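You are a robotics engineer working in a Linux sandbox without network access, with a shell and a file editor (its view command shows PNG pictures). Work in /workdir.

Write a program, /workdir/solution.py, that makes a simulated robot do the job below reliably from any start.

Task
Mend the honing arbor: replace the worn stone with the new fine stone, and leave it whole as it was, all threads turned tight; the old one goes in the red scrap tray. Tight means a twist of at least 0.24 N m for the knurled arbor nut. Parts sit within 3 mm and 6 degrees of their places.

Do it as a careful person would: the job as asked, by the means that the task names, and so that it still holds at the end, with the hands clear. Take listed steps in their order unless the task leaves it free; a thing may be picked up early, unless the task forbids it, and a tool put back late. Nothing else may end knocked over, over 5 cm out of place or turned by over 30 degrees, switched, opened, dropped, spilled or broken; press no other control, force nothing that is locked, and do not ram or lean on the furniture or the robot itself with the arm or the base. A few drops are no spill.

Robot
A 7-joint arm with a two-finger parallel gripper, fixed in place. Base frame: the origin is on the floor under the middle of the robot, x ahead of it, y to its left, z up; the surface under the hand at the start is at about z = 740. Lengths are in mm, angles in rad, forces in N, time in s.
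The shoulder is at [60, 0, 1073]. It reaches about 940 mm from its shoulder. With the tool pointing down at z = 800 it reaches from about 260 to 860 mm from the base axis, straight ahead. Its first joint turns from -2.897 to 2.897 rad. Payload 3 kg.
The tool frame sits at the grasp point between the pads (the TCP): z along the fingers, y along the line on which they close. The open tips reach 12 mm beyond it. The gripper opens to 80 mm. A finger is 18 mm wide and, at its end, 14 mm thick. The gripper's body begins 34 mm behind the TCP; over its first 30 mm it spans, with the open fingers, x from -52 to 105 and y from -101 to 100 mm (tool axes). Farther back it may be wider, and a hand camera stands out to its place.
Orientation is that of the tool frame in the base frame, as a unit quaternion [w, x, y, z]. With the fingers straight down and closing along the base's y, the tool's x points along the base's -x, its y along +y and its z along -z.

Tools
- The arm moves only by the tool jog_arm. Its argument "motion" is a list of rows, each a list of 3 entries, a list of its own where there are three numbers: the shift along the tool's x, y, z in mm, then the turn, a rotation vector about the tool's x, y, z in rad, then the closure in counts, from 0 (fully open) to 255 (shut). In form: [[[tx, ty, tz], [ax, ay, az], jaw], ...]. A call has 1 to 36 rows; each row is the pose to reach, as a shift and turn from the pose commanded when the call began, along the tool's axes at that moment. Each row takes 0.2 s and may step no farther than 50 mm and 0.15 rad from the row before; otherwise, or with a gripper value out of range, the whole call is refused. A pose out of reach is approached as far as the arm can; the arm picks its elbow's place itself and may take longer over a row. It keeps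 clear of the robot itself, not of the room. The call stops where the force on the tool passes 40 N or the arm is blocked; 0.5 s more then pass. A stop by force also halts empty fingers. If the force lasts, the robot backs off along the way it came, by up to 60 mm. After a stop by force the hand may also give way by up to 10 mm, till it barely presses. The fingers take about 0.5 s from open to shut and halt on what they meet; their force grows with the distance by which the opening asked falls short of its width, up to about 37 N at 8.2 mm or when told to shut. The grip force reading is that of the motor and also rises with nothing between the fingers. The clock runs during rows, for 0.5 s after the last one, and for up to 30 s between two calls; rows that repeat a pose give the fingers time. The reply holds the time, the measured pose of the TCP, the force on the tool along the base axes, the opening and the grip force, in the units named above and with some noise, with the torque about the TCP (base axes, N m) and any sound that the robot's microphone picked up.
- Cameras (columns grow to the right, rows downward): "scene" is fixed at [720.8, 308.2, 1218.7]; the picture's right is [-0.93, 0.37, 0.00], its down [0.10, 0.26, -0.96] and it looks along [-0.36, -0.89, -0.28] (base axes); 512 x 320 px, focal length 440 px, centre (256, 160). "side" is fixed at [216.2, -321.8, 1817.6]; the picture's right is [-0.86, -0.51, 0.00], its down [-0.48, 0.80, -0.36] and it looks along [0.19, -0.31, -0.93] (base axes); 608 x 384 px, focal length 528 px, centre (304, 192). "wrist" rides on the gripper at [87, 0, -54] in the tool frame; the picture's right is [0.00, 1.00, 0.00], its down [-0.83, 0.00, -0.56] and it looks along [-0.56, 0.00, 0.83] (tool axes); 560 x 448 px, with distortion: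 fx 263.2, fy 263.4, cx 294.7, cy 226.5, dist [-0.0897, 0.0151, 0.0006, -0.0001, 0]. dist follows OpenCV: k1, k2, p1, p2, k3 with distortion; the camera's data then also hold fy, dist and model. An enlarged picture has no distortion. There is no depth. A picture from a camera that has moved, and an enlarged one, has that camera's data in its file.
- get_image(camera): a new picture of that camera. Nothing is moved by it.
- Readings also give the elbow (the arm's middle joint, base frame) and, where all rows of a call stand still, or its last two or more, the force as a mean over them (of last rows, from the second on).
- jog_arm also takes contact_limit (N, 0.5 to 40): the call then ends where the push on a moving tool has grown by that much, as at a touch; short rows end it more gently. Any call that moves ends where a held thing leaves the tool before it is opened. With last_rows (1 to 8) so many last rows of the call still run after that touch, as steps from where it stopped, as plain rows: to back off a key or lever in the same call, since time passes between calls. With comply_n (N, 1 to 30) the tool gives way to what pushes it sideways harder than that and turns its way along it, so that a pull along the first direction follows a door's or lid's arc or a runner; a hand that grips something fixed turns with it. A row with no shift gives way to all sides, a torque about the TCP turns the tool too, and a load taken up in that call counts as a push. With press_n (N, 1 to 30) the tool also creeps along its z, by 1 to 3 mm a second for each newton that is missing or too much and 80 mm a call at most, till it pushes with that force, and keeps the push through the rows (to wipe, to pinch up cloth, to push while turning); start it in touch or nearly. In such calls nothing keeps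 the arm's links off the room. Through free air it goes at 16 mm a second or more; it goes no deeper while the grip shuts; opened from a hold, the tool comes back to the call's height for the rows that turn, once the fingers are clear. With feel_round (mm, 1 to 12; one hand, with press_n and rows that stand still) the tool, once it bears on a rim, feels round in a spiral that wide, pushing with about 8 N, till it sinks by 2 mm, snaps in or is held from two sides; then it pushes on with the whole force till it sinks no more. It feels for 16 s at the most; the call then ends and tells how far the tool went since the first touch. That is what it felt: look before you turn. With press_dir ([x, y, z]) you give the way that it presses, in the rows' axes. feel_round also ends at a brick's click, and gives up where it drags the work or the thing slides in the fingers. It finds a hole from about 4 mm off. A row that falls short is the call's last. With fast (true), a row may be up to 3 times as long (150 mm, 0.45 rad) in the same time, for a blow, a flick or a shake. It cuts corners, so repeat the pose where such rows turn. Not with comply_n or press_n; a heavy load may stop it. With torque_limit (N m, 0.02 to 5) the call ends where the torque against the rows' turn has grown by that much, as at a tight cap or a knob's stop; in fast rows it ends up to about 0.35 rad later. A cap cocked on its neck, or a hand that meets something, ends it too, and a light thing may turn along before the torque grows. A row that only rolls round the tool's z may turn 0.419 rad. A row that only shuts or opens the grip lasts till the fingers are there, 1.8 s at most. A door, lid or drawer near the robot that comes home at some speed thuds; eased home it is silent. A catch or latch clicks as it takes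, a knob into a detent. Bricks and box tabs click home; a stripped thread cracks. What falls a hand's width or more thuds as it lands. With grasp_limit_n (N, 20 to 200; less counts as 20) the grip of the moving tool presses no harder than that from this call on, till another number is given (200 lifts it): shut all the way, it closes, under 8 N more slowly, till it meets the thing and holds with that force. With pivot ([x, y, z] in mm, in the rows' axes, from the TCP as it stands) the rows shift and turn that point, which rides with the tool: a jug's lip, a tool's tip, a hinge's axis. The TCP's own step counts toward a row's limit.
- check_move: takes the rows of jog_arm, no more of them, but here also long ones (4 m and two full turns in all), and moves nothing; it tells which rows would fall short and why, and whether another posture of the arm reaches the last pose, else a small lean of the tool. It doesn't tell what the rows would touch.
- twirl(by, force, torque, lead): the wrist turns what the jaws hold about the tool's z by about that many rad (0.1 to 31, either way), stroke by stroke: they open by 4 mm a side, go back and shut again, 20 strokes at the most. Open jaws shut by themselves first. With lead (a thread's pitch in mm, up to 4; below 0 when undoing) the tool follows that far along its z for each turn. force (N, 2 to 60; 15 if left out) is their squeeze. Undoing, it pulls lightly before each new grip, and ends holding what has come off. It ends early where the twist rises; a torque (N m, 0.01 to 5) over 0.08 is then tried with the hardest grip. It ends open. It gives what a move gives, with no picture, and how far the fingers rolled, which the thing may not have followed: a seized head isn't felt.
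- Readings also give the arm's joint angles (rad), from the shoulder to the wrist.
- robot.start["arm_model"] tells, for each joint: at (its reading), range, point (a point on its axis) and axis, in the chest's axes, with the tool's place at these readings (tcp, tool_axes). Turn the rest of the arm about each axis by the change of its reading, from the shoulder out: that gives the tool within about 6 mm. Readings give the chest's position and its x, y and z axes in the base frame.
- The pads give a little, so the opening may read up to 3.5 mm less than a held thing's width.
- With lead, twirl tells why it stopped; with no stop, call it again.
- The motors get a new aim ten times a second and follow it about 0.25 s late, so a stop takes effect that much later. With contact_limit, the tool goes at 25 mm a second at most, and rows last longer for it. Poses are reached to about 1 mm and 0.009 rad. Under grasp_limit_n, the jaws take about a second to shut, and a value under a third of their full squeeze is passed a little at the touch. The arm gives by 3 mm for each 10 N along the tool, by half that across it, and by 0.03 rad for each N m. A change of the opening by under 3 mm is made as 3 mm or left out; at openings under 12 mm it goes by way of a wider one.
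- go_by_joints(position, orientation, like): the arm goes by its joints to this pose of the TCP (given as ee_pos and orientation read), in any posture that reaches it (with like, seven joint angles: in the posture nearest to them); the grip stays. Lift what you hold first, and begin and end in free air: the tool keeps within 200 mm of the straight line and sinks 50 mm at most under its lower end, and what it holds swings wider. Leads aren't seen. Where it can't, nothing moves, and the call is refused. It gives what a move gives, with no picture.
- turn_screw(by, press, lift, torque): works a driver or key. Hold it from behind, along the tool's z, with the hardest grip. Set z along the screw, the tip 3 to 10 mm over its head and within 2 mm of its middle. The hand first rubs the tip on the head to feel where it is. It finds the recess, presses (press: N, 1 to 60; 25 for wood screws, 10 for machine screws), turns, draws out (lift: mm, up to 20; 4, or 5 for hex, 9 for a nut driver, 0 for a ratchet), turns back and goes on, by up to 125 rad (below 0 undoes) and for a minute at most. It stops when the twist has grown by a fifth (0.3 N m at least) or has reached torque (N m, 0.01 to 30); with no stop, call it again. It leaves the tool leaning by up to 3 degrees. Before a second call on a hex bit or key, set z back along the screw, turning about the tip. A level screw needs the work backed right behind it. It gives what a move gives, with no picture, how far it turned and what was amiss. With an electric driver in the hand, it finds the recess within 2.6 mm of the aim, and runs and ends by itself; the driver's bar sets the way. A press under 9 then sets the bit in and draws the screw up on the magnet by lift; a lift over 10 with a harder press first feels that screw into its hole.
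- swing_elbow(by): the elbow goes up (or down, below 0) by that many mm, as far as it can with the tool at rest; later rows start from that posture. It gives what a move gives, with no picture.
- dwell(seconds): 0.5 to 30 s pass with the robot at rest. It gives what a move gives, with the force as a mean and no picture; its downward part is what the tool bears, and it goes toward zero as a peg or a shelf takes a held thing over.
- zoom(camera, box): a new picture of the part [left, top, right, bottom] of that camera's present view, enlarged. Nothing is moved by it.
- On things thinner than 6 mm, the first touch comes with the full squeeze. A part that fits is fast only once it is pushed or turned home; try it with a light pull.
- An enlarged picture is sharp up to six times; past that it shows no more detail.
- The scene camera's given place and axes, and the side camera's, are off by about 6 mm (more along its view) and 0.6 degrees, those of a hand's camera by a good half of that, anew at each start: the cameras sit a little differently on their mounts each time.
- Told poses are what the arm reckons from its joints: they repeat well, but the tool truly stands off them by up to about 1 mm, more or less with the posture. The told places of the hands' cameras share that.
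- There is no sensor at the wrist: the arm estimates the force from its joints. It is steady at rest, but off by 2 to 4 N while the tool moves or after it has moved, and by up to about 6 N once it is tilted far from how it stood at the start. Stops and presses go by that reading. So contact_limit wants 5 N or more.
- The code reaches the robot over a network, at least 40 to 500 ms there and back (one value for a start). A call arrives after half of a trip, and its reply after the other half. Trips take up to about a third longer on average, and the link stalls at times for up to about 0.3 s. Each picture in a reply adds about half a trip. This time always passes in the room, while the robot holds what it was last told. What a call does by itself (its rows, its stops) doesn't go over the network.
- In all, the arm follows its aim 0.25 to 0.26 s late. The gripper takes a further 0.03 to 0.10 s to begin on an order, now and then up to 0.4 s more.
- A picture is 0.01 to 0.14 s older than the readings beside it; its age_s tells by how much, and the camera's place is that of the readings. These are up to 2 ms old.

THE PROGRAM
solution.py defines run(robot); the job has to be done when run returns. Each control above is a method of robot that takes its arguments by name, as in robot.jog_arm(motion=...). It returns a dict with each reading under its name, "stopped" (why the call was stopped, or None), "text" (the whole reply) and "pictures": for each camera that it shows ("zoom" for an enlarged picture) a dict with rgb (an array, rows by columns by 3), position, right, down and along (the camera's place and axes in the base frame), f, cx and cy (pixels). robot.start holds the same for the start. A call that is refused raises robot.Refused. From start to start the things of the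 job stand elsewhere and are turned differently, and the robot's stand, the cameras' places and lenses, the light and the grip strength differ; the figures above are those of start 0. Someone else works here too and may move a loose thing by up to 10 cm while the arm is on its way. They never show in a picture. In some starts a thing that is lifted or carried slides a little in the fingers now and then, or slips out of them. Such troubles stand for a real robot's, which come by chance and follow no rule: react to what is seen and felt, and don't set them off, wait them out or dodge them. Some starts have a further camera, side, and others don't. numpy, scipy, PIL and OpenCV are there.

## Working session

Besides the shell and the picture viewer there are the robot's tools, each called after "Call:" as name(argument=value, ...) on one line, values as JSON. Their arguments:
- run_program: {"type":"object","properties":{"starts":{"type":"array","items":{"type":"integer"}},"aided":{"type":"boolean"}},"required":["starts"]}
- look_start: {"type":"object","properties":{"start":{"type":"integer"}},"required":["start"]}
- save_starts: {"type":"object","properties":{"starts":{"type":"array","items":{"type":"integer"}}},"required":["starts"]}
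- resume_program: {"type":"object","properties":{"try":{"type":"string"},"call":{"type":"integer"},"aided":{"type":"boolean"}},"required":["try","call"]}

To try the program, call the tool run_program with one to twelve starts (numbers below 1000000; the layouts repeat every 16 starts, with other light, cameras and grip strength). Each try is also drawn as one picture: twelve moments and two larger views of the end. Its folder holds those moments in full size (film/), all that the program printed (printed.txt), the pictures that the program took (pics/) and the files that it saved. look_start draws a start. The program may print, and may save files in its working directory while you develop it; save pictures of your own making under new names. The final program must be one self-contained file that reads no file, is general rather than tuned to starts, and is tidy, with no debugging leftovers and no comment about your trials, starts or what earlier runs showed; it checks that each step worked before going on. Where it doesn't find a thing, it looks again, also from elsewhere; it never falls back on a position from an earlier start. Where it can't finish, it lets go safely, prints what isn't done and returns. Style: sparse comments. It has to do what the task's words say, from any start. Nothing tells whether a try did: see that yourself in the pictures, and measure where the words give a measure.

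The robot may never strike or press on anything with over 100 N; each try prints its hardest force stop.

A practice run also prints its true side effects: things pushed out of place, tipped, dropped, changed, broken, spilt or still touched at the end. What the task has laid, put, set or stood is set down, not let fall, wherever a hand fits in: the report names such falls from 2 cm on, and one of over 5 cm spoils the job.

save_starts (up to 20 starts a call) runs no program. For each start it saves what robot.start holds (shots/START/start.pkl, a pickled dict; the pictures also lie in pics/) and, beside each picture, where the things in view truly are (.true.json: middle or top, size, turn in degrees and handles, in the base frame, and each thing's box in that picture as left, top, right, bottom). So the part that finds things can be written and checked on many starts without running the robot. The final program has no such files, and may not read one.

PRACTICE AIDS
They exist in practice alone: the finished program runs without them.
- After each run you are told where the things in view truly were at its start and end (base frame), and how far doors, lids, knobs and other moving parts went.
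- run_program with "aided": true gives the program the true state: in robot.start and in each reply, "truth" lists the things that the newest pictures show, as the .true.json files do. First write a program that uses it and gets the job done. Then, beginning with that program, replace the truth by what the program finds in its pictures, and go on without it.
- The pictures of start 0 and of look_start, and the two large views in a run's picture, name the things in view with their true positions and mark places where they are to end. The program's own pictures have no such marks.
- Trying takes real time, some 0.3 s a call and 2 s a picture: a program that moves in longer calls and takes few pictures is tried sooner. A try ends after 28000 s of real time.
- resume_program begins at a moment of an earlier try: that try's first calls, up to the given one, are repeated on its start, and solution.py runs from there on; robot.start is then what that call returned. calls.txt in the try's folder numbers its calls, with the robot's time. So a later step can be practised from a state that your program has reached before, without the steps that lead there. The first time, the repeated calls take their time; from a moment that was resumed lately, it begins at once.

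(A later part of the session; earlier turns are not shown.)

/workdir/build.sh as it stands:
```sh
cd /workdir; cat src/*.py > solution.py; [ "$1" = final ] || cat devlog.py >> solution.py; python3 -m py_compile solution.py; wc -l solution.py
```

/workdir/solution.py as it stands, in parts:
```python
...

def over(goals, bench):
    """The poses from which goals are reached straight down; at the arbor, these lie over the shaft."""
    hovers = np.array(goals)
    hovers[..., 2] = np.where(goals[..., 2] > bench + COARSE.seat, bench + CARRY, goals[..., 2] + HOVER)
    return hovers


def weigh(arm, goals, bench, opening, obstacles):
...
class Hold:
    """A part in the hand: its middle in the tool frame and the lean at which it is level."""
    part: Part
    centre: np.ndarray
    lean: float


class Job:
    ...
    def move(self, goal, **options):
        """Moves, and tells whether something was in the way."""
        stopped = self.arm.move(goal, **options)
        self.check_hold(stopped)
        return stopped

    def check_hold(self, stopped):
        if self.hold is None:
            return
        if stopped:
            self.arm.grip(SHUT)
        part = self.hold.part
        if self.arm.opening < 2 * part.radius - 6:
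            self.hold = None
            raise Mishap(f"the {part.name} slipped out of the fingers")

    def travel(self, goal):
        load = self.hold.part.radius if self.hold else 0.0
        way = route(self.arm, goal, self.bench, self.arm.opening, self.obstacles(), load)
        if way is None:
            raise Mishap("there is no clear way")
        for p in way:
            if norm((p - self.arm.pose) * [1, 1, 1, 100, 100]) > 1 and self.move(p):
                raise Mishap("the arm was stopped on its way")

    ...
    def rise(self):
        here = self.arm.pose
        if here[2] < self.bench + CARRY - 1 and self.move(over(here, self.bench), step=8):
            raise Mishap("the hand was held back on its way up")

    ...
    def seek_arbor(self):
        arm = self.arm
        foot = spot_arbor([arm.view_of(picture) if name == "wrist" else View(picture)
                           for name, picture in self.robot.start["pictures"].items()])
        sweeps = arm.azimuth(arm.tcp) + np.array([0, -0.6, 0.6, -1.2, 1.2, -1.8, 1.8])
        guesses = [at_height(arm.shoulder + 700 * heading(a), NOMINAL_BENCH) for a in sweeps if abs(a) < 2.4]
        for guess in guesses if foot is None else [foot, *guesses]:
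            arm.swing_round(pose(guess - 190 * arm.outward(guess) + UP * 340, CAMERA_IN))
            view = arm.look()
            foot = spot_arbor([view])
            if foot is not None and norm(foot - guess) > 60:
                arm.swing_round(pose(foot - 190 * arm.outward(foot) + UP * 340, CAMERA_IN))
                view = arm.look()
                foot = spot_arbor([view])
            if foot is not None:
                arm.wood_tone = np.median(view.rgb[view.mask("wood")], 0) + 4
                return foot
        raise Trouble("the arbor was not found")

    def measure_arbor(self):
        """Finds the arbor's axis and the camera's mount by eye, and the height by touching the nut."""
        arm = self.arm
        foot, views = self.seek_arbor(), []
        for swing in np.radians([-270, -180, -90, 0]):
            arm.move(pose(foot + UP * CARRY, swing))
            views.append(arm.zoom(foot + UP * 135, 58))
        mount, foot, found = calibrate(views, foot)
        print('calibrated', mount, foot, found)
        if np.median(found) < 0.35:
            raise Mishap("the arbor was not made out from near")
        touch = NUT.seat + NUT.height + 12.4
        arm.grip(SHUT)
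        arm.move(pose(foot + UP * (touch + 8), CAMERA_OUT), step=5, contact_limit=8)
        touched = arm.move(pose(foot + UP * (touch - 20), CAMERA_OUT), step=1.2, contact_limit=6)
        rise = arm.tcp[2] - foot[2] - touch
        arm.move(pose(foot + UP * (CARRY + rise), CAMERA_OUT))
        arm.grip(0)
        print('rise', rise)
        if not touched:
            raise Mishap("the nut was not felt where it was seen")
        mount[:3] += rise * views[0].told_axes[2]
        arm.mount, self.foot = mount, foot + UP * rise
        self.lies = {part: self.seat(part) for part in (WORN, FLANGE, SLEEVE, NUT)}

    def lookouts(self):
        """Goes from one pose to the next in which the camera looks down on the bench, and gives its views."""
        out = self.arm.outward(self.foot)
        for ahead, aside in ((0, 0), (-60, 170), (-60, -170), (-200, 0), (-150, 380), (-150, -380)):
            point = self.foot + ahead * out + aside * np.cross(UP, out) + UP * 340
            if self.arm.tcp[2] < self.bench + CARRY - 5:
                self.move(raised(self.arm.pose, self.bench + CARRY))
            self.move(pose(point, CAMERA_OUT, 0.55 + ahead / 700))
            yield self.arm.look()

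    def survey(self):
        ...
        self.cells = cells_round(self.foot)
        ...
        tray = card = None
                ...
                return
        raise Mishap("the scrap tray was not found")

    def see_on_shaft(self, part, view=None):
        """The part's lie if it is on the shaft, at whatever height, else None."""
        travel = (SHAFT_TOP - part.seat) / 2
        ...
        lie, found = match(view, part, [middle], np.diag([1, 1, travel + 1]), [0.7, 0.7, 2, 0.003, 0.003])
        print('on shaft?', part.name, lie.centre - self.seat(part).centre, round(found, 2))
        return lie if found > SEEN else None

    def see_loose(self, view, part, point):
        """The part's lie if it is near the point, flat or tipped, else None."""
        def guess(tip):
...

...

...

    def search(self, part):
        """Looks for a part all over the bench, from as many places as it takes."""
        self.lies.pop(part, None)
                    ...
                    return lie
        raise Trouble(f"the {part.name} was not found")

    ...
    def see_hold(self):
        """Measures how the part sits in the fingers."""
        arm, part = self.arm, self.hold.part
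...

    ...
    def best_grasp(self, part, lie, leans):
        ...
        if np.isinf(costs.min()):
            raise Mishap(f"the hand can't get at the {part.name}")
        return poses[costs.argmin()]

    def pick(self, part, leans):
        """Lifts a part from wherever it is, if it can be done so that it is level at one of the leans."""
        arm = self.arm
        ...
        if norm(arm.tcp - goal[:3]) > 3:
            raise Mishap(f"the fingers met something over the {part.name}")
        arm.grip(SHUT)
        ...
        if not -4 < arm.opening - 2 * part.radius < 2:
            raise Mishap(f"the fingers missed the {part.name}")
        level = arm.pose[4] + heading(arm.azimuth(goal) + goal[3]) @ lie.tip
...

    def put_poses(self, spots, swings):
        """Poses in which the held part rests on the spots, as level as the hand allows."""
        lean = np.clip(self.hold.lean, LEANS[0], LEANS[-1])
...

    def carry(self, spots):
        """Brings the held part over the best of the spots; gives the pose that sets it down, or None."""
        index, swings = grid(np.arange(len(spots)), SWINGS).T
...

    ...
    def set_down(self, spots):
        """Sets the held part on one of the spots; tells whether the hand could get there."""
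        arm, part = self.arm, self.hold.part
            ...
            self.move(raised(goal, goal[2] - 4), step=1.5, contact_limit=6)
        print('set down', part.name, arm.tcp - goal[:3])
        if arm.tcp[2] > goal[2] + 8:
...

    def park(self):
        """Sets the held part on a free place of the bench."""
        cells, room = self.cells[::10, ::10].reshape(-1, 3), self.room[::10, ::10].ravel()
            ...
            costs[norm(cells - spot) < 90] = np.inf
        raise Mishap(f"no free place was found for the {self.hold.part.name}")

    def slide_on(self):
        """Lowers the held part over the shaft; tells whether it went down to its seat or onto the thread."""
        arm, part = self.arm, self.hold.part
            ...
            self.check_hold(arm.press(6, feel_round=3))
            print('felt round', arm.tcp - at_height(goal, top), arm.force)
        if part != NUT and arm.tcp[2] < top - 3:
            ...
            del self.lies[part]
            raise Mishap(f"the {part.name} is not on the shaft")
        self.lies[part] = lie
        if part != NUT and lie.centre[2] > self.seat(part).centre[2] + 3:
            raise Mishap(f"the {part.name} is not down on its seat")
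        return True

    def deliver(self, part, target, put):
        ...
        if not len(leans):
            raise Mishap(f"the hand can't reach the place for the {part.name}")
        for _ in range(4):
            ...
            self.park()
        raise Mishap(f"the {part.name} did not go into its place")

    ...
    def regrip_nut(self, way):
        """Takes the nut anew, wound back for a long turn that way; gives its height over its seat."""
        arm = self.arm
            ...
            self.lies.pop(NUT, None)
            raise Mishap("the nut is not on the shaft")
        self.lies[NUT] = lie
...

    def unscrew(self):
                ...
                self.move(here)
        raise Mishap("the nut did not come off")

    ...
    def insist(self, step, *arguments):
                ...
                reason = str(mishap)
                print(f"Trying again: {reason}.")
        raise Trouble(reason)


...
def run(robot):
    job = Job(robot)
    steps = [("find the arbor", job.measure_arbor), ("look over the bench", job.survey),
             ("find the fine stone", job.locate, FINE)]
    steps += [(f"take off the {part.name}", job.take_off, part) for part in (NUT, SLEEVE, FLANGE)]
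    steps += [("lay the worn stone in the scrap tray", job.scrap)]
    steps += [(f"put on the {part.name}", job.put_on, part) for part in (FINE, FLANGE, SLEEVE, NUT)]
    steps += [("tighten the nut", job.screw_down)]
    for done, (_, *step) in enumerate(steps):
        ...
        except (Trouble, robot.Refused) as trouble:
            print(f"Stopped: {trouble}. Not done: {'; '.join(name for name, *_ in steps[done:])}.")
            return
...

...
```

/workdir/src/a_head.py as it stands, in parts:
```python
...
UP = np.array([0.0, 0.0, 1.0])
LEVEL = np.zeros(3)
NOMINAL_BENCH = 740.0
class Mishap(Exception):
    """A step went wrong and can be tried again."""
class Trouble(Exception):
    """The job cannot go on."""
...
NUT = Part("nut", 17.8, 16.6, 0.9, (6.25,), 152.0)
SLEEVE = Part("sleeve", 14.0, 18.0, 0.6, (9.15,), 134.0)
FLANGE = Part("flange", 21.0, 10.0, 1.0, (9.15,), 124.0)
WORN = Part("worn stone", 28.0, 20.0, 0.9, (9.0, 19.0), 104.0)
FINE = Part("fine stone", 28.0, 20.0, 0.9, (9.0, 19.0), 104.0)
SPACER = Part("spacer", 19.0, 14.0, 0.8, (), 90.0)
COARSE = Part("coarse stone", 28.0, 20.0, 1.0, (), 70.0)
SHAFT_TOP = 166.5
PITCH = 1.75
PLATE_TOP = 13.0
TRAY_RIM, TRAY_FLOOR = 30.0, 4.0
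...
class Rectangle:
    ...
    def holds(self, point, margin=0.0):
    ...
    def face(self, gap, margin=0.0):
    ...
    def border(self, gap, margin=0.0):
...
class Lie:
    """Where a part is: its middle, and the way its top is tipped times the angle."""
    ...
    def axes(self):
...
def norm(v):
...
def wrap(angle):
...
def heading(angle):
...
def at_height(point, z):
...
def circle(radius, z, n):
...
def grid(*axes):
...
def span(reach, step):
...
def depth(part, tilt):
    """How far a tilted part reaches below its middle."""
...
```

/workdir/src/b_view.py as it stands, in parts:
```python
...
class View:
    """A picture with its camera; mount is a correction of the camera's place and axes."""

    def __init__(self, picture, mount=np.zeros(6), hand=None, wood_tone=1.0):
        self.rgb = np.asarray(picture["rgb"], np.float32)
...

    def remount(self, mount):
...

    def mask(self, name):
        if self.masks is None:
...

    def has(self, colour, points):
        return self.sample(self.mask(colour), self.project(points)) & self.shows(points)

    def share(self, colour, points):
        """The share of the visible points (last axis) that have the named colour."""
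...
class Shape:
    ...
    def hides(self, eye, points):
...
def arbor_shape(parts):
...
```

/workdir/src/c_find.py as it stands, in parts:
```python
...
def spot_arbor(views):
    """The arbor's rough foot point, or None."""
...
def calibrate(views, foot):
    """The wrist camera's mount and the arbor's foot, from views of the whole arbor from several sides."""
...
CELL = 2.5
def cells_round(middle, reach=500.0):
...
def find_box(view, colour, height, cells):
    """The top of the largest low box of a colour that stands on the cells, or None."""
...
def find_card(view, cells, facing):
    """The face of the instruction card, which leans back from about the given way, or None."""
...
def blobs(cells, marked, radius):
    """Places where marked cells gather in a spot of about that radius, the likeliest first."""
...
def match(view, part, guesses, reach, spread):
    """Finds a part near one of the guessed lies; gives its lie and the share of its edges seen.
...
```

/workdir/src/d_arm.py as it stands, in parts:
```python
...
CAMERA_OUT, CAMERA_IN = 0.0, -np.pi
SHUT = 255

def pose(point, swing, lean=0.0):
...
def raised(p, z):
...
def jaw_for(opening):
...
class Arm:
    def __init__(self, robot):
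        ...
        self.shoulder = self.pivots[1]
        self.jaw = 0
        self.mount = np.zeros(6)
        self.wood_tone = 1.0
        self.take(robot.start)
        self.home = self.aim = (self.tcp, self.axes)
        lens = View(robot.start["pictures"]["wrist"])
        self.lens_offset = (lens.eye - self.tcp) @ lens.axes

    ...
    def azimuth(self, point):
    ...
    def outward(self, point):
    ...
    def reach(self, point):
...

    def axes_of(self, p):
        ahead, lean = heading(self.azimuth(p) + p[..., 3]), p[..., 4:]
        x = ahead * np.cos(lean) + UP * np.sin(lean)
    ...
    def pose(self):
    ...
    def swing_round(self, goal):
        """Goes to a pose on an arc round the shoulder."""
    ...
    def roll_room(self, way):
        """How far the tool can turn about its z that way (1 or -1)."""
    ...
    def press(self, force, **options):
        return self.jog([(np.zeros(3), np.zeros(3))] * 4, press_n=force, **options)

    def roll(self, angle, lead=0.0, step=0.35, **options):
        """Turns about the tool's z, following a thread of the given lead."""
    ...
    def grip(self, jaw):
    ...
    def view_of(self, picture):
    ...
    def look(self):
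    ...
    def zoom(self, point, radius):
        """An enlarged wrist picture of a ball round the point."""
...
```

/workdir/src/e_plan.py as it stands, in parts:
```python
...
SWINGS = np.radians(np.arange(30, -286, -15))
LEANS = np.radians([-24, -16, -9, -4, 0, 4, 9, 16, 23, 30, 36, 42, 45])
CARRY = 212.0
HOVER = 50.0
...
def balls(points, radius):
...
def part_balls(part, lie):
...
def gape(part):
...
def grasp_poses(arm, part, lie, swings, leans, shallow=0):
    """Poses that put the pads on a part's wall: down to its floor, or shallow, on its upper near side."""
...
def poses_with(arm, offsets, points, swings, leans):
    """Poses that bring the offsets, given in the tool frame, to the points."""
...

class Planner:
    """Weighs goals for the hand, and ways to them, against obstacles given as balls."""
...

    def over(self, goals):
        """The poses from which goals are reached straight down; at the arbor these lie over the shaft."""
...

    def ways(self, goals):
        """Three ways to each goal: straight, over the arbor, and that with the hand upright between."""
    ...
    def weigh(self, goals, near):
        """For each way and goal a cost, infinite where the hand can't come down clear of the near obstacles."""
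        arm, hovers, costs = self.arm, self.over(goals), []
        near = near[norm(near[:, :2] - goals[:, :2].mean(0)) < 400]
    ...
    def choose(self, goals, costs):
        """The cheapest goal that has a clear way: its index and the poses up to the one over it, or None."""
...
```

```bash
cd /workdir && cat > src/f_job.py <<'E'
# ---------------------------------------------------------------- the job

SEEN = 0.45
UPRIGHT = np.zeros(1)


@dataclass
class Hold:
    """A part in the hand: its middle in the tool frame and the lean at which it is level."""
    part: Part
    centre: np.ndarray
    lean: float


class Job:
    def __init__(self, robot):
        self.robot = robot
        self.arm = Arm(robot)
        self.foot = self.plate = self.tray = self.card = self.hold = None
        self.cells = self.bare = None
        self.lies = {}

    # ---- what is where

    @property
    def bench(self):
        return self.foot[2]

    def seat(self, part):
        return Lie(self.foot + UP * (part.seat + part.height / 2), LEVEL)

    def on_shaft(self, lie):
        return norm((lie.centre - self.foot)[:2]) < 8 and lie.centre[2] > self.bench + SPACER.seat

    def floor_at(self, point):
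        if self.plate.holds(point):
            return self.bench + PLATE_TOP
        return self.bench + (TRAY_FLOOR if self.tray.holds(point) else 0)

    def held_lie(self):
        here = self.arm.pose
        return Lie(self.arm.tcp + self.arm.axes @ self.hold.centre, self.arm.ahead(here) * (self.hold.lean - here[4]))

    def note_hold(self, part, lie):
        here = self.arm.pose
        self.hold = Hold(part, (lie.centre - self.arm.tcp) @ self.arm.axes * [1, 0, 1],
                         here[4] + lie.tip @ self.arm.ahead(here))

    def obstacles(self, without=None, above=-np.inf):
        groups = [balls(self.foot + np.outer(heights, UP), radius) for heights, radius in
                  (([35, 50, 60], 22), (range(90, 145, 5), 8), (range(146, 162, 3), 6))]
        groups += [balls(self.foot + circle(18, 20, 10), 12), balls(self.plate.face(12, 3) - UP * 6, 7),
                   balls(self.tray.border(5) - UP * 3, 5)]
        if self.card:
            groups.append(balls(self.card.face(22), 16))
        lies = {COARSE: self.seat(COARSE), SPACER: self.seat(SPACER), **self.lies}
        groups += [part_balls(part, lie) for part, lie in lies.items() if part != without]
        found = np.vstack(groups)
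        return found[found[:, 2] + found[:, 3] > above + 5]

    # ---- moving

    def planner(self, opening):
        return Planner(self.arm, self.bench, self.obstacles(), opening, self.hold.part.radius if self.hold else 0)

    def move(self, goal, **options):
        """Moves, and tells whether something was in the way."""
        stopped = self.arm.move(goal, **options)
        self.check_hold(stopped)
        return stopped

    def check_hold(self, stopped):
        if self.hold is None:
            return
        if stopped:
            self.arm.grip(SHUT)
        part = self.hold.part
        if self.arm.opening < 2 * part.radius - 6:
            self.hold = None
            self.lies.pop(part, None)
            self.arm.grip(OPEN)
            self.rise()
            self.locate(part)
            raise Mishap(f"the {part.name} slipped out of the fingers")

    def travel(self, way):
        for goal in way:
            if norm((goal - self.arm.pose) * [1, 1, 1, 100, 100]) > 2 and self.move(goal):
                raise Mishap("the arm was stopped on its way")

    def settle(self, goal):
        for _ in range(3):
            miss = self.arm.pose - goal
            if norm(miss[:3]) < 0.4 and norm(miss[3:]) < 0.01:
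                return
            self.move(goal, step=10)

    def rise(self):
        here = self.arm.pose
        if here[2] < self.bench + CARRY - 2 and self.move(over(here, self.bench), step=8):
            raise Mishap("the hand was held back on its way up")

    # ---- looking

    def seek_arbor(self):
        """The arbor's rough foot and a view of the bench before it."""
        def look_at(point):
            arm.swing_round(pose(point - 190 * arm.outward(point) + UP * 340, CAMERA_IN))
            view = arm.look()
            return spot_arbor([view]), view

        arm = self.arm
        foot = spot_arbor([arm.view_of(picture) if name == "wrist" else View(picture)
                           for name, picture in self.robot.start["pictures"].items()])
        azimuths = arm.azimuth(arm.tcp) + np.array([0, -0.6, 0.6, -1.2, 1.2, -1.8, 1.8])
        guesses = [at_height(arm.shoulder + 700 * heading(a), NOMINAL_BENCH) for a in azimuths if abs(a) < 2.4]
        for guess in guesses if foot is None else [foot, *guesses]:
            foot, view = look_at(guess)
            if foot is not None and norm(foot - guess) > 60:
                foot, view = look_at(foot)
            if foot is not None:
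                return foot, view
        raise Trouble("the arbor was not found")

    def measure_arbor(self):
        """Finds the arbor's axis and the camera's mount by eye, and the height by touching the nut."""
        arm = self.arm
        foot, overview = self.seek_arbor()
        views = []
        for swing in np.radians([-270, -180, -90, 0]):
            arm.move(pose(foot + UP * CARRY, swing))
            views.append(arm.zoom(foot + UP * 135, 58))
        mount, foot, found = calibrate(views, foot)
        print('calibrated', mount, foot, found)
        if np.median(found) < 0.35:
            raise Mishap("the arbor was not made out from near")
        touch = NUT.seat + NUT.height + 12.4
        arm.grip(SHUT)
        arm.move(pose(foot + UP * (touch + 8), CAMERA_OUT), step=5, contact_limit=8)
        touched = arm.move(pose(foot + UP * (touch - 20), CAMERA_OUT), step=1.2, contact_limit=6)
        rise = arm.tcp[2] - foot[2] - touch
        arm.move(pose(foot + UP * (CARRY + rise), CAMERA_OUT))
        print('rise', rise)
        if not touched:
            raise Mishap("the nut was not felt where it was seen")
        mount[:3] += rise * views[0].told_axes[2]
        arm.mount, self.foot = mount, foot + UP * rise
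        arm.wood_tone = overview.tone()
        overview.remount(mount)
        self.cells = cells_round(self.foot)
        self.bare = overview.has("bare", self.cells)
        self.lies = {part: self.seat(part) for part in (WORN, FLANGE, SLEEVE, NUT)}

    def lookouts(self):
        """Goes from one pose to the next in which the camera looks down on the bench, and gives its views."""
        out = self.arm.outward(self.foot)
        for ahead, aside in ((0, 0), (-60, 170), (-60, -170), (-200, 0), (-150, 380), (-150, -380)):
            point = self.foot + ahead * out + aside * np.cross(UP, out) + UP * 340
            plan = self.planner(80).choose(pose(point, CAMERA_OUT, 0.55 + ahead / 700)[None], np.arange(3.0)[:, None])
            if plan:
                self.arm.jaw = OPEN
                self.travel(plan[1])
                yield self.arm.look()

    def survey(self):
        """Finds the arbor's plate, the tray, the card and the bare bench."""
        for view in self.lookouts():
            self.bare |= view.has("bare", self.cells)
            self.card = find_card(view, self.cells, self.arm.azimuth(self.foot)) or self.card
            self.plate = self.plate or find_box(view, "blue", PLATE_TOP, cells_round(self.foot, 120))
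            tray = find_box(view, "red", TRAY_RIM, self.cells)
            if tray and self.plate:
                self.tray = tray
                return
        raise Mishap("the scrap tray was not found")

    def see_on_shaft(self, part):
        """The part's lie if it is on the shaft, at whatever height, else None."""
        travel = (SHAFT_TOP - part.seat) / 2
        middle = Lie(self.seat(part).centre + UP * (travel - 1), LEVEL)
        view = self.arm.zoom(middle.centre, part.radius + travel + 12)
        lie, found = match(view, part, [middle], np.diag([1, 1, travel + 1]), [0.7, 0.7, 2, 0.003, 0.003])
        print('on shaft?', part.name, lie.centre - self.seat(part).centre, round(found, 2))
        return lie if found > SEEN and lie.centre[2] > self.seat(part).centre[2] - 3.5 else None

    def see_loose(self, part, point):
        """The part's lie if it is near the point, flat or tipped, else None."""
        def guess(tip):
            return Lie(at_height(point, self.floor_at(point) + depth(part, norm(tip))), tip)

        view = self.arm.zoom(point, part.radius + 35)
        lie, found = match(view, part, [guess(LEVEL)], 22 * np.eye(3)[:2], [3, 3, 0.3, 0.003, 0.003])
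        print('loose?', part.name, lie.centre, round(found, 2))
        if found < SEEN + 0.1:
            tips = [tilt * heading(a) for tilt in (0.3, 0.7, 1.15, np.pi / 2) for a in span(np.pi, np.pi / 8)[1:]]
            guesses = [g for g in map(guess, tips) if g.axes[:, 2] @ (view.eye - g.centre) > -20]
            tipped, tipped_found = match(view, part, guesses, 14 * np.eye(3)[:2], [3, 3, 2, 0.15, 0.15])
            print('tipped?', part.name, tipped.centre, tipped.tip, round(tipped_found, 2))
            if tipped_found > max(found + 0.1, SEEN + 0.05):
                lie, found = tipped, tipped_found
        pink = view.share("pink", lie.centre + grid(*[span(0.8 * part.radius, 3)] * 2, [0])) > 0.12
        return lie if found > SEEN and pink == (part == FINE) else None

    def search(self, part, near):
        """Looks for a part all over the bench, from as many places as it takes."""
        self.lies.pop(part, None)
        for view in self.lookouts():
            cells = cells_round(at_height(view.eye, self.bench + 12), 600)
            marked = view.has("thing", cells) & ~arbor_shape([]).hides(view.eye - self.foot, cells - self.foot)
            spots = [spot for spot in blobs(cells, marked, part.radius)[:16]
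                     if all(norm(spot - lie.centre) > 20 for lie in self.lies.values())]
            for spot in sorted(spots, key=lambda spot: norm((spot - near)[:2]))[:6]:
                lie = self.see_loose(part, spot)
                if lie:
                    return lie
        raise Trouble(f"the {part.name} was not found")

    def locate(self, part):
        if part not in self.lies:
            seat_free = all(not self.on_shaft(lie) or other.seat < part.seat for other, lie in self.lies.items())
            at_arbor = seat_free and norm((self.arm.tcp - self.foot)[:2]) < 25
            self.lies[part] = (at_arbor and self.see_on_shaft(part)) or self.search(part, self.arm.tcp)
        return self.lies[part]

    def confirm(self, part):
        """Looks at a part from near; tells whether it still is where it was thought to be."""
        was = self.lies[part]
        if self.on_shaft(was):
            lie = self.see_on_shaft(part) or was
        else:
            lie = self.see_loose(part, was.centre)
        self.lies[part] = lie or self.search(part, was.centre)
        return lie and norm(lie.centre - was.centre) < 4 and norm(np.cross(lie.axes[:, 2], was.axes[:, 2])) < 0.15

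    def see_hold(self):
        """Measures how the part sits in the fingers."""
        arm, part = self.arm, self.hold.part
        view = arm.zoom(self.held_lie().centre, part.radius + 22)
        self.check_hold(None)
        was = self.held_lie()
        guesses = [Lie(was.centre, was.tip + arm.ahead(arm.pose) * tilt) for tilt in span(0.36, 0.09)]
        lie, found = match(view, part, guesses, 12 * arm.axes.T[::2], [4, 4, 4, 0.1, 0.1])
        if found > SEEN:
            self.note_hold(part, lie)
        print('hold', part.name, (lie.centre - arm.tcp) @ arm.axes, 'moved', (lie.centre - was.centre) @ arm.axes, np.degrees(lie.tip), round(found, 2))

    # ---- handling

    def grasps(self, part, lie):
        """Ways to grip a part: rows of (swing, lean, shallow), the leans at which it would be level, and costs."""
        swings = SWINGS
        if norm(lie.tip) > 0.1:
            toward = np.arctan2(lie.tip[1], lie.tip[0]) - self.arm.azimuth(lie.centre)
            swings = wrap(toward) + np.pi * np.arange(-2, 2)
            swings = swings[(swings < SWINGS[0]) & (swings > SWINGS[-1])]
        leans = UPRIGHT if part == NUT and self.on_shaft(lie) else LEANS
        grasps = grid(swings, leans, [0] if self.on_shaft(lie) else [0, 1])
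        poses = grasp_poses(self.arm, part, lie, *grasps.T)
        levels = poses[:, 4] + self.arm.ahead(poses) @ lie.tip
        near = self.obstacles(part, above=lie.centre[2] - depth(part, norm(lie.tip)))
        return grasps, levels, self.planner(gape(part)).weigh(poses, near) + 8 * np.abs(levels) + 20 * grasps[:, 2]

    def drag(self, part):
        """Draws a ring that the hand can't grip to a freer place, with a fingertip in its bore."""
        arm, start = self.arm, self.lies[part].centre
        top = start + UP * part.height / 2
        swings, leans, sides = grid(SWINGS, LEANS[LEANS > 0.39], [-47, 47]).T
        corners = np.column_stack([np.full(len(sides), -9), sides, np.full(len(sides), 12)])
        planner, near = self.planner(80), self.obstacles(part, above=start[2] - part.height / 2)

        def hooks(point):
            return poses_with(arm, corners, point - 4 * UP, swings, leans)

        def in_the_way(shift):
            path = start + np.outer(np.linspace(0, 1, 8), shift)
            low = near[near[:, 2] < top[2] + 12]
            gaps = (norm(path[:, None, :2] - low[:, :2]) - low[:, 3]).min(1) - part.radius
            return gaps.min() < min(gaps[0] - 1, 2)

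        first = planner.weigh(hooks(top), near)
        usable = np.isfinite(first).any(0)
        if not usable.any() or part.marks[0] < 8:
            raise Mishap(f"the hand can't get at the {part.name}")
        swings, leans, corners, first = swings[usable], leans[usable], corners[usable], first[:, usable]
        options = []
        for shift in np.vstack([circle(length, 0, 16) for length in (25, 50, 85)]):
            if not in_the_way(shift):
                costs = np.max([first] + [planner.weigh(hooks(top + k * shift), near) for k in (0.5, 1)], 0)
                if np.isfinite(costs.min()):
                    after = self.grasps(part, Lie(start + shift, LEVEL))[2].min()
                    options.append((min(after, 100 + arm.outward(start) @ shift) + costs.min(), shift, costs))
        _, shift, costs = min(options, key=lambda option: option[0], default=(0, 0, first + np.inf))
        plan = planner.choose(hooks(top), costs)
        if plan is None:
            raise Mishap(f"the hand can't get at the {part.name}")
        index, way = plan
        print('drag', shift, np.degrees([swings[index], leans[index]]), corners[index], costs.min())
        arm.jaw = OPEN
        self.travel(way)
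        if not self.confirm(part):
            return
        top = at_height(self.lies[part].centre, top[2])
        hook, end = hooks(top)[index], hooks(top + shift)[index]
        self.settle(raised(hook, hook[2] + 10))
        self.move(raised(hook, hook[2] - 1), step=1, contact_limit=5)
        print('hooked', arm.tcp - hook[:3], arm.force)
        self.move(raised(end, arm.tcp[2] + 0.5), step=4, contact_limit=12)
        print('dragged', arm.tcp - end[:3], arm.force)
        self.lies[part] = Lie(self.lies[part].centre + (arm.tcp - hook[:3]) * [1, 1, 0], LEVEL)
        self.rise()
        self.confirm(part)

    def approach(self, part, leans):
        """Brings the open hand over a part; gives the pose that grips it."""
        for _ in range(8):
            lie = self.locate(part)
            grasps, levels, costs = self.grasps(part, lie)
            costs += 100 * (np.abs(levels[:, None] - leans).min(1) > 0.04)
            costs += 300 * np.abs(levels - np.clip(levels, LEANS[0], LEANS[-1]))
            plan = self.planner(gape(part)).choose(grasp_poses(self.arm, part, lie, *grasps.T), costs)
            if plan is None:
                self.drag(part)
                continue
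            print('grasp', part.name, grasps[plan[0]] * [57.3, 57.3, 1], costs[:, plan[0]].round(), len(plan[1]), np.isfinite(costs.min(0)).sum())
            self.arm.jaw = jaw_for(gape(part))
            self.travel(plan[1])
            if self.confirm(part):
                return grasp_poses(self.arm, part, self.lies[part], *grasps[[plan[0]]].T)[0]
        raise Mishap(f"the hand did not get at the {part.name}")

    def pick(self, part, leans):
        """Lifts a part from wherever it is, if it can be done so that it is level at one of the leans."""
        arm = self.arm
        goal = self.approach(part, leans)
        self.move(over(goal, self.bench))
        self.move(goal, step=5, contact_limit=8)
        if norm(arm.tcp - goal[:3]) > 3:
            raise Mishap(f"the fingers met something over the {part.name}")
        arm.grip(SHUT)
        print('gripped', part.name, arm.opening, arm.tcp - goal[:3])
        if not -4 < arm.opening - 2 * part.radius < 2:
            raise Mishap(f"the fingers missed the {part.name}")
        self.note_hold(part, self.lies[part])
        if part == NUT and self.on_shaft(self.lies[NUT]):
            self.unscrew()
        del self.lies[part]
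        self.rise()
        self.see_hold()

    def put_poses(self, spots, swings):
        """Poses in which the held part rests on the spots, as level as the hand allows."""
        lean = np.clip(self.hold.lean, LEANS[0], LEANS[-1] + 0.04)
        centres = spots + UP * depth(self.hold.part, self.hold.lean - lean)
        return poses_with(self.arm, self.hold.centre, centres, swings, lean)

    def carry(self, spots):
        """Brings the held part over the best of the spots; gives the pose that sets it down, or None."""
        order, swings = grid(range(len(spots)), SWINGS).T
        spots = spots[order.astype(int)]
        poses, planner = self.put_poses(spots, swings), self.planner(gape(self.hold.part))
        costs = planner.weigh(poses, self.obstacles(above=spots[0, 2])) + order
        plan = planner.choose(poses, costs)
        print('carry', plan and (spots[plan[0]], np.degrees(poses[plan[0], 3:]), costs[:, plan[0]].round(), len(plan[1])))
        if plan is None:
            return None
        self.travel(plan[1])
        self.see_hold()
        return self.put_poses(spots, swings)[plan[0]]

    def let_go(self):
        part = self.hold.part
        self.lies[part], self.hold = self.held_lie(), None
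        self.arm.grip(jaw_for(gape(part)))
        self.rise()

    def set_down(self, spots):
        """Sets the held part on one of the spots; tells whether the hand could get there."""
        part = self.hold.part
        goal = self.carry(spots)
        if goal is None:
            return False
        self.move(over(goal, self.bench))
        if not self.move(raised(goal, goal[2] + 5), step=5, contact_limit=8):
            self.move(raised(goal, goal[2] - 4), step=1.5, contact_limit=6)
        print('set down', part.name, self.arm.tcp - goal[:3])
        if self.arm.tcp[2] > goal[2] + 8:
            self.rise()
            return False
        self.let_go()
        self.confirm(part)
        return True

    def park(self):
        """Sets the held part on a free place of the bench."""
        room = CELL * ndimage.distance_transform_edt(ndimage.binary_closing(self.bare, iterations=2))
        cells, room = self.cells[::10, ::10].reshape(-1, 3), room[::10, ::10].ravel()
        for centre, radius in [(self.tray.centre, 80), *((lie.centre, 30) for lie in self.lies.values())]:
            room = np.minimum(room, norm(cells - centre) - radius)
        costs = (norm((cells - self.arm.tcp)[:, :2]) + 8 * np.maximum(85 - room, 0)
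                 + 3 * np.maximum(np.abs(self.arm.reach(cells) - 630) - 90, 0)
                 + 3 * np.maximum(180 - norm(cells - self.foot), 0))
        costs[room < 45] = np.inf
        for _ in range(6):
            spot = cells[costs.argmin()]
            if np.isfinite(costs.min()) and self.set_down(spot[None]):
                return
            costs[norm(cells - spot) < 70] = np.inf
        raise Mishap(f"no free place was found for the {self.hold.part.name}")

    def slide_on(self):
        """Lowers the held part over the shaft; tells whether it went down to its seat or onto the thread."""
        arm, part = self.arm, self.hold.part
        if part == NUT and abs(self.hold.lean) > 0.05:
            return False
        goal = self.carry((self.foot + UP * part.seat)[None])
        if goal is None or abs(goal[4] - self.hold.lean) > 0.02:
            return False
        top = goal[2] + SHAFT_TOP - part.seat
        home = top - 3 if part == NUT else goal[2] + 2.5
        self.settle(raised(goal, top + 5))
        self.move(raised(goal, top - 9), step=1.5, contact_limit=6)
        print('entered', part.name, arm.tcp - at_height(goal, top), arm.force)
        if arm.tcp[2] > top - 3:
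            self.check_hold(arm.press(6, feel_round=3))
            print('felt round', arm.tcp - at_height(goal, top), arm.force)
        if part != NUT and arm.tcp[2] < top - 3:
            for limit in (6, 9, 12):
                self.move(raised(arm.pose, goal[2] - 3), step=2.5, contact_limit=limit)
                print('slid', part.name, arm.tcp - goal[:3], arm.force)
                if arm.tcp[2] < home:
                    break
        if arm.tcp[2] > home:
            self.rise()
            return False
        if part == NUT:
            self.check_hold(arm.press(5))
            arm.roll(min(1.5, arm.roll_room(1)), press_n=5, pivot=self.hold.centre.tolist())
        self.let_go()
        lie = self.see_on_shaft(part)
        if lie is None:
            del self.lies[part]
            raise Mishap(f"the {part.name} is not on the shaft")
        self.lies[part] = lie
        if part != NUT and lie.centre[2] > self.seat(part).centre[2] + 3:
            raise Mishap(f"the {part.name} is not down on its seat")
        return True

    def deliver(self, part, target, put):
        """Fetches a part for a target lie, taking it anew from the bench until put succeeds."""
        grasps, _, costs = self.grasps(part, target)
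        leans = np.unique(grasps[costs.min(0) < costs.min() + 15, 1])
        print('deliver', part.name, np.degrees(leans))
        if not len(leans):
            raise Mishap(f"the hand can't reach the place for the {part.name}")
        for _ in range(4):
            if self.hold is None:
                self.pick(part, leans)
            if put():
                return
            self.park()
        raise Mishap(f"the {part.name} did not go into its place")

    # ---- the nut

    def regrip_nut(self, way):
        """Takes the nut anew, wound back for a long turn that way; gives its height over its seat."""
        arm = self.arm
        self.hold = None
        arm.grip(jaw_for(2 * NUT.radius + 14))
        arm.roll(-way * arm.roll_room(-way), step=0.41)
        lie = self.see_on_shaft(NUT)
        if lie is None:
            self.lies.pop(NUT, None)
            raise Mishap("the nut is not on the shaft")
        self.lies[NUT] = lie
        self.move(grasp_poses(arm, NUT, lie, arm.pose[3:4], UPRIGHT)[0], step=5)
        arm.grip(SHUT)
        self.note_hold(NUT, lie)
        self.check_hold(None)
        return lie.centre[2] - self.seat(NUT).centre[2]

    def unscrew(self):
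        arm = self.arm
        for _ in range(16):
            height = self.regrip_nut(-1)
            self.check_hold(arm.roll(-arm.roll_room(-1), PITCH, bound=True))
            if height > 7:
                here = arm.pose
                self.move(raised(here, here[2] + 5), step=1, contact_limit=5)
                print('pull', arm.tcp - here[:3], arm.force)
                if arm.tcp[2] > here[2] + 3.5:
                    return
                self.move(here)
        raise Mishap("the nut did not come off")

    def mean_twist(self, steps):
        readings = []
        for _ in range(steps):
            self.arm.roll(0.07, bound=True)
            readings.append(self.arm.twist)
        print('twist', np.array(readings))
        return np.mean(readings)

    def screw_down(self):
        arm = self.arm
        for _ in range(16):
            height = self.regrip_nut(1)
            stopped = arm.roll(arm.roll_room(1), PITCH, bound=True, torque_limit=0.25)
            print('stroke', round(height, 2), stopped)
            self.check_hold(stopped)
            if height < (2 if stopped else 0.6):
                break
        self.regrip_nut(1)
        self.mean_twist(24)
        self.hold = None
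        arm.grip(jaw_for(2 * NUT.radius + 14))
        arm.roll(-1.12)
        self.mean_twist(12)
        self.rise()

    # ---- the steps

    def take_off(self, part):
        if self.hold is None and self.on_shaft(self.locate(part)):
            self.pick(part, UPRIGHT)
        if self.hold:
            self.park()

    def scrap(self):
        if self.hold:
            self.park()
        self.survey()
        middle = at_height(self.tray.centre, self.bench + TRAY_FLOOR)
        shifts = grid([0, -1, 1], [0, -1, 1]) * (self.tray.halves - 47) @ self.tray.sides
        self.deliver(WORN, Lie(middle + UP * WORN.height / 2, LEVEL), lambda: self.set_down(middle + shifts))

    def put_on(self, part):
        self.deliver(part, self.seat(part), self.slide_on)

    def recover(self):
        if self.hold is None:
            self.arm.grip(jaw_for(min(self.arm.opening + 20, 80)))
        if self.foot is not None:
            self.rise()

    def insist(self, step, *arguments):
        for attempt in range(8):
            try:
                if attempt:
                    self.recover()
                return step(*arguments)
            except Mishap as mishap:
                reason = str(mishap)
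                print(f"Trying again: {reason}.")
        raise Trouble(reason)


def run(robot):
    job = Job(robot)
    steps = [("find the arbor", job.measure_arbor), ("look over the bench", job.survey),
             ("find the fine stone", job.locate, FINE)]
    steps += [(f"take off the {part.name}", job.take_off, part) for part in (NUT, SLEEVE, FLANGE)]
    steps += [("lay the worn stone in the scrap tray", job.scrap)]
    steps += [(f"put on the {part.name}", job.put_on, part) for part in (FINE, FLANGE, SLEEVE, NUT)]
    steps += [("tighten the nut", job.screw_down)]
    for done, (_, *step) in enumerate(steps):
        try:
            job.insist(*step)
        except (Trouble, robot.Refused) as trouble:
            print(f"Stopped: {trouble}. Not done: {'; '.join(name for name, *_ in steps[done:])}.")
            return
    print("Done.")
E
python3 - <<'E'
p='/workdir/src/e_plan.py'; s=open(p).read()
old=s[s.index("    def over(self"):s.index("    def ways(self")]
s=s.replace(old,'')
s=s.replace("class Planner:",'''def over(goals, bench):
    """The poses from which goals are reached straight down; at the arbor these lie over the shaft."""
    z = goals[..., 2]
    return raised(goals, np.where(z > bench + SPACER.seat, np.maximum(z, bench + CARRY), z + HOVER))


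class Planner:''').replace("self.over(goals)","over(goals, self.bench)")
open(p,'w').write(s)
p='/workdir/src/d_arm.py'; s=open(p).read()
s=s.replace("SHUT = 255","OPEN, SHUT = 0, 255").replace("self.jaw = 0","self.jaw = OPEN")
s=s.replace('''    def axes_of(self, p):
        ahead, lean = heading(self.azimuth(p) + p[..., 3]), p[..., 4:]''','''    def ahead(self, p):
        return heading(self.azimuth(p) + p[..., 3])

    def axes_of(self, p):
        ahead, lean = self.ahead(p), p[..., 4:]''')
s=s.replace("press_n=force, **options)","press_n=force, press_dir=(-UP @ self.axes).tolist(),\n                        **options)")
s=s.replace("self.wood_tone = 1.0","self.wood_tone = None")
open(p,'w').write(s)
p='/workdir/src/b_view.py'; s=open(p).read()
s=s.replace("wood_tone=1.0","wood_tone=None")
old=s[s.index("    def mask(self, name):"):s.index("    def has(self")]
s=s.replace(old,'''    def tone(self):
        """The colour of the bench's wood, against which other colours are judged."""
        if self.wood_tone is None:
            r, g, b = np.moveaxis(self.rgb, -1, 0)
            wood = (r > 1.22 * b) & (g > 1.1 * b) & (r > g) & (r < 1.55 * g) & (r > 45)
            self.wood_tone = np.median(self.rgb[wood | ~wood.any()], 0) + 4
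        return self.wood_tone

    def mask(self, name):
        if self.masks is None:
            smooth = cv2.GaussianBlur(self.rgb, (0, 0), 0.8) + 4
            r, g, b = np.moveaxis(smooth, -1, 0)
            self.masks = masks = {
                "blue": (b > 1.25 * r) & (b > 1.08 * g),
                "green": (g > 1.08 * r) & (g > 1.02 * b),
                "red": (r > 1.75 * g) & (r > 1.75 * b),
            }
            r, g, b = np.moveaxis(smooth / self.tone(), -1, 0)
            masks["bare"] = (np.abs(r / g - 1) < 0.1) & (np.abs(b / g - 0.95) < 0.19) & (g > 0.45)
            masks["pale"] = (b > 1.13 * g) & (b < 1.6 * g) & (r < g) & (g > 0.7)
            masks["pink"] = (b > 1.18 * g) & (r > 1.04 * g) & (r < 1.4 * g) & (g > 0.45)
            masks["thing"] = ~(masks["bare"] | masks["blue"] | masks["red"])
        return self.masks[name]

''')
open(p,'w').write(s)
E
sh build.sh
```

```text
1410 solution.py
```

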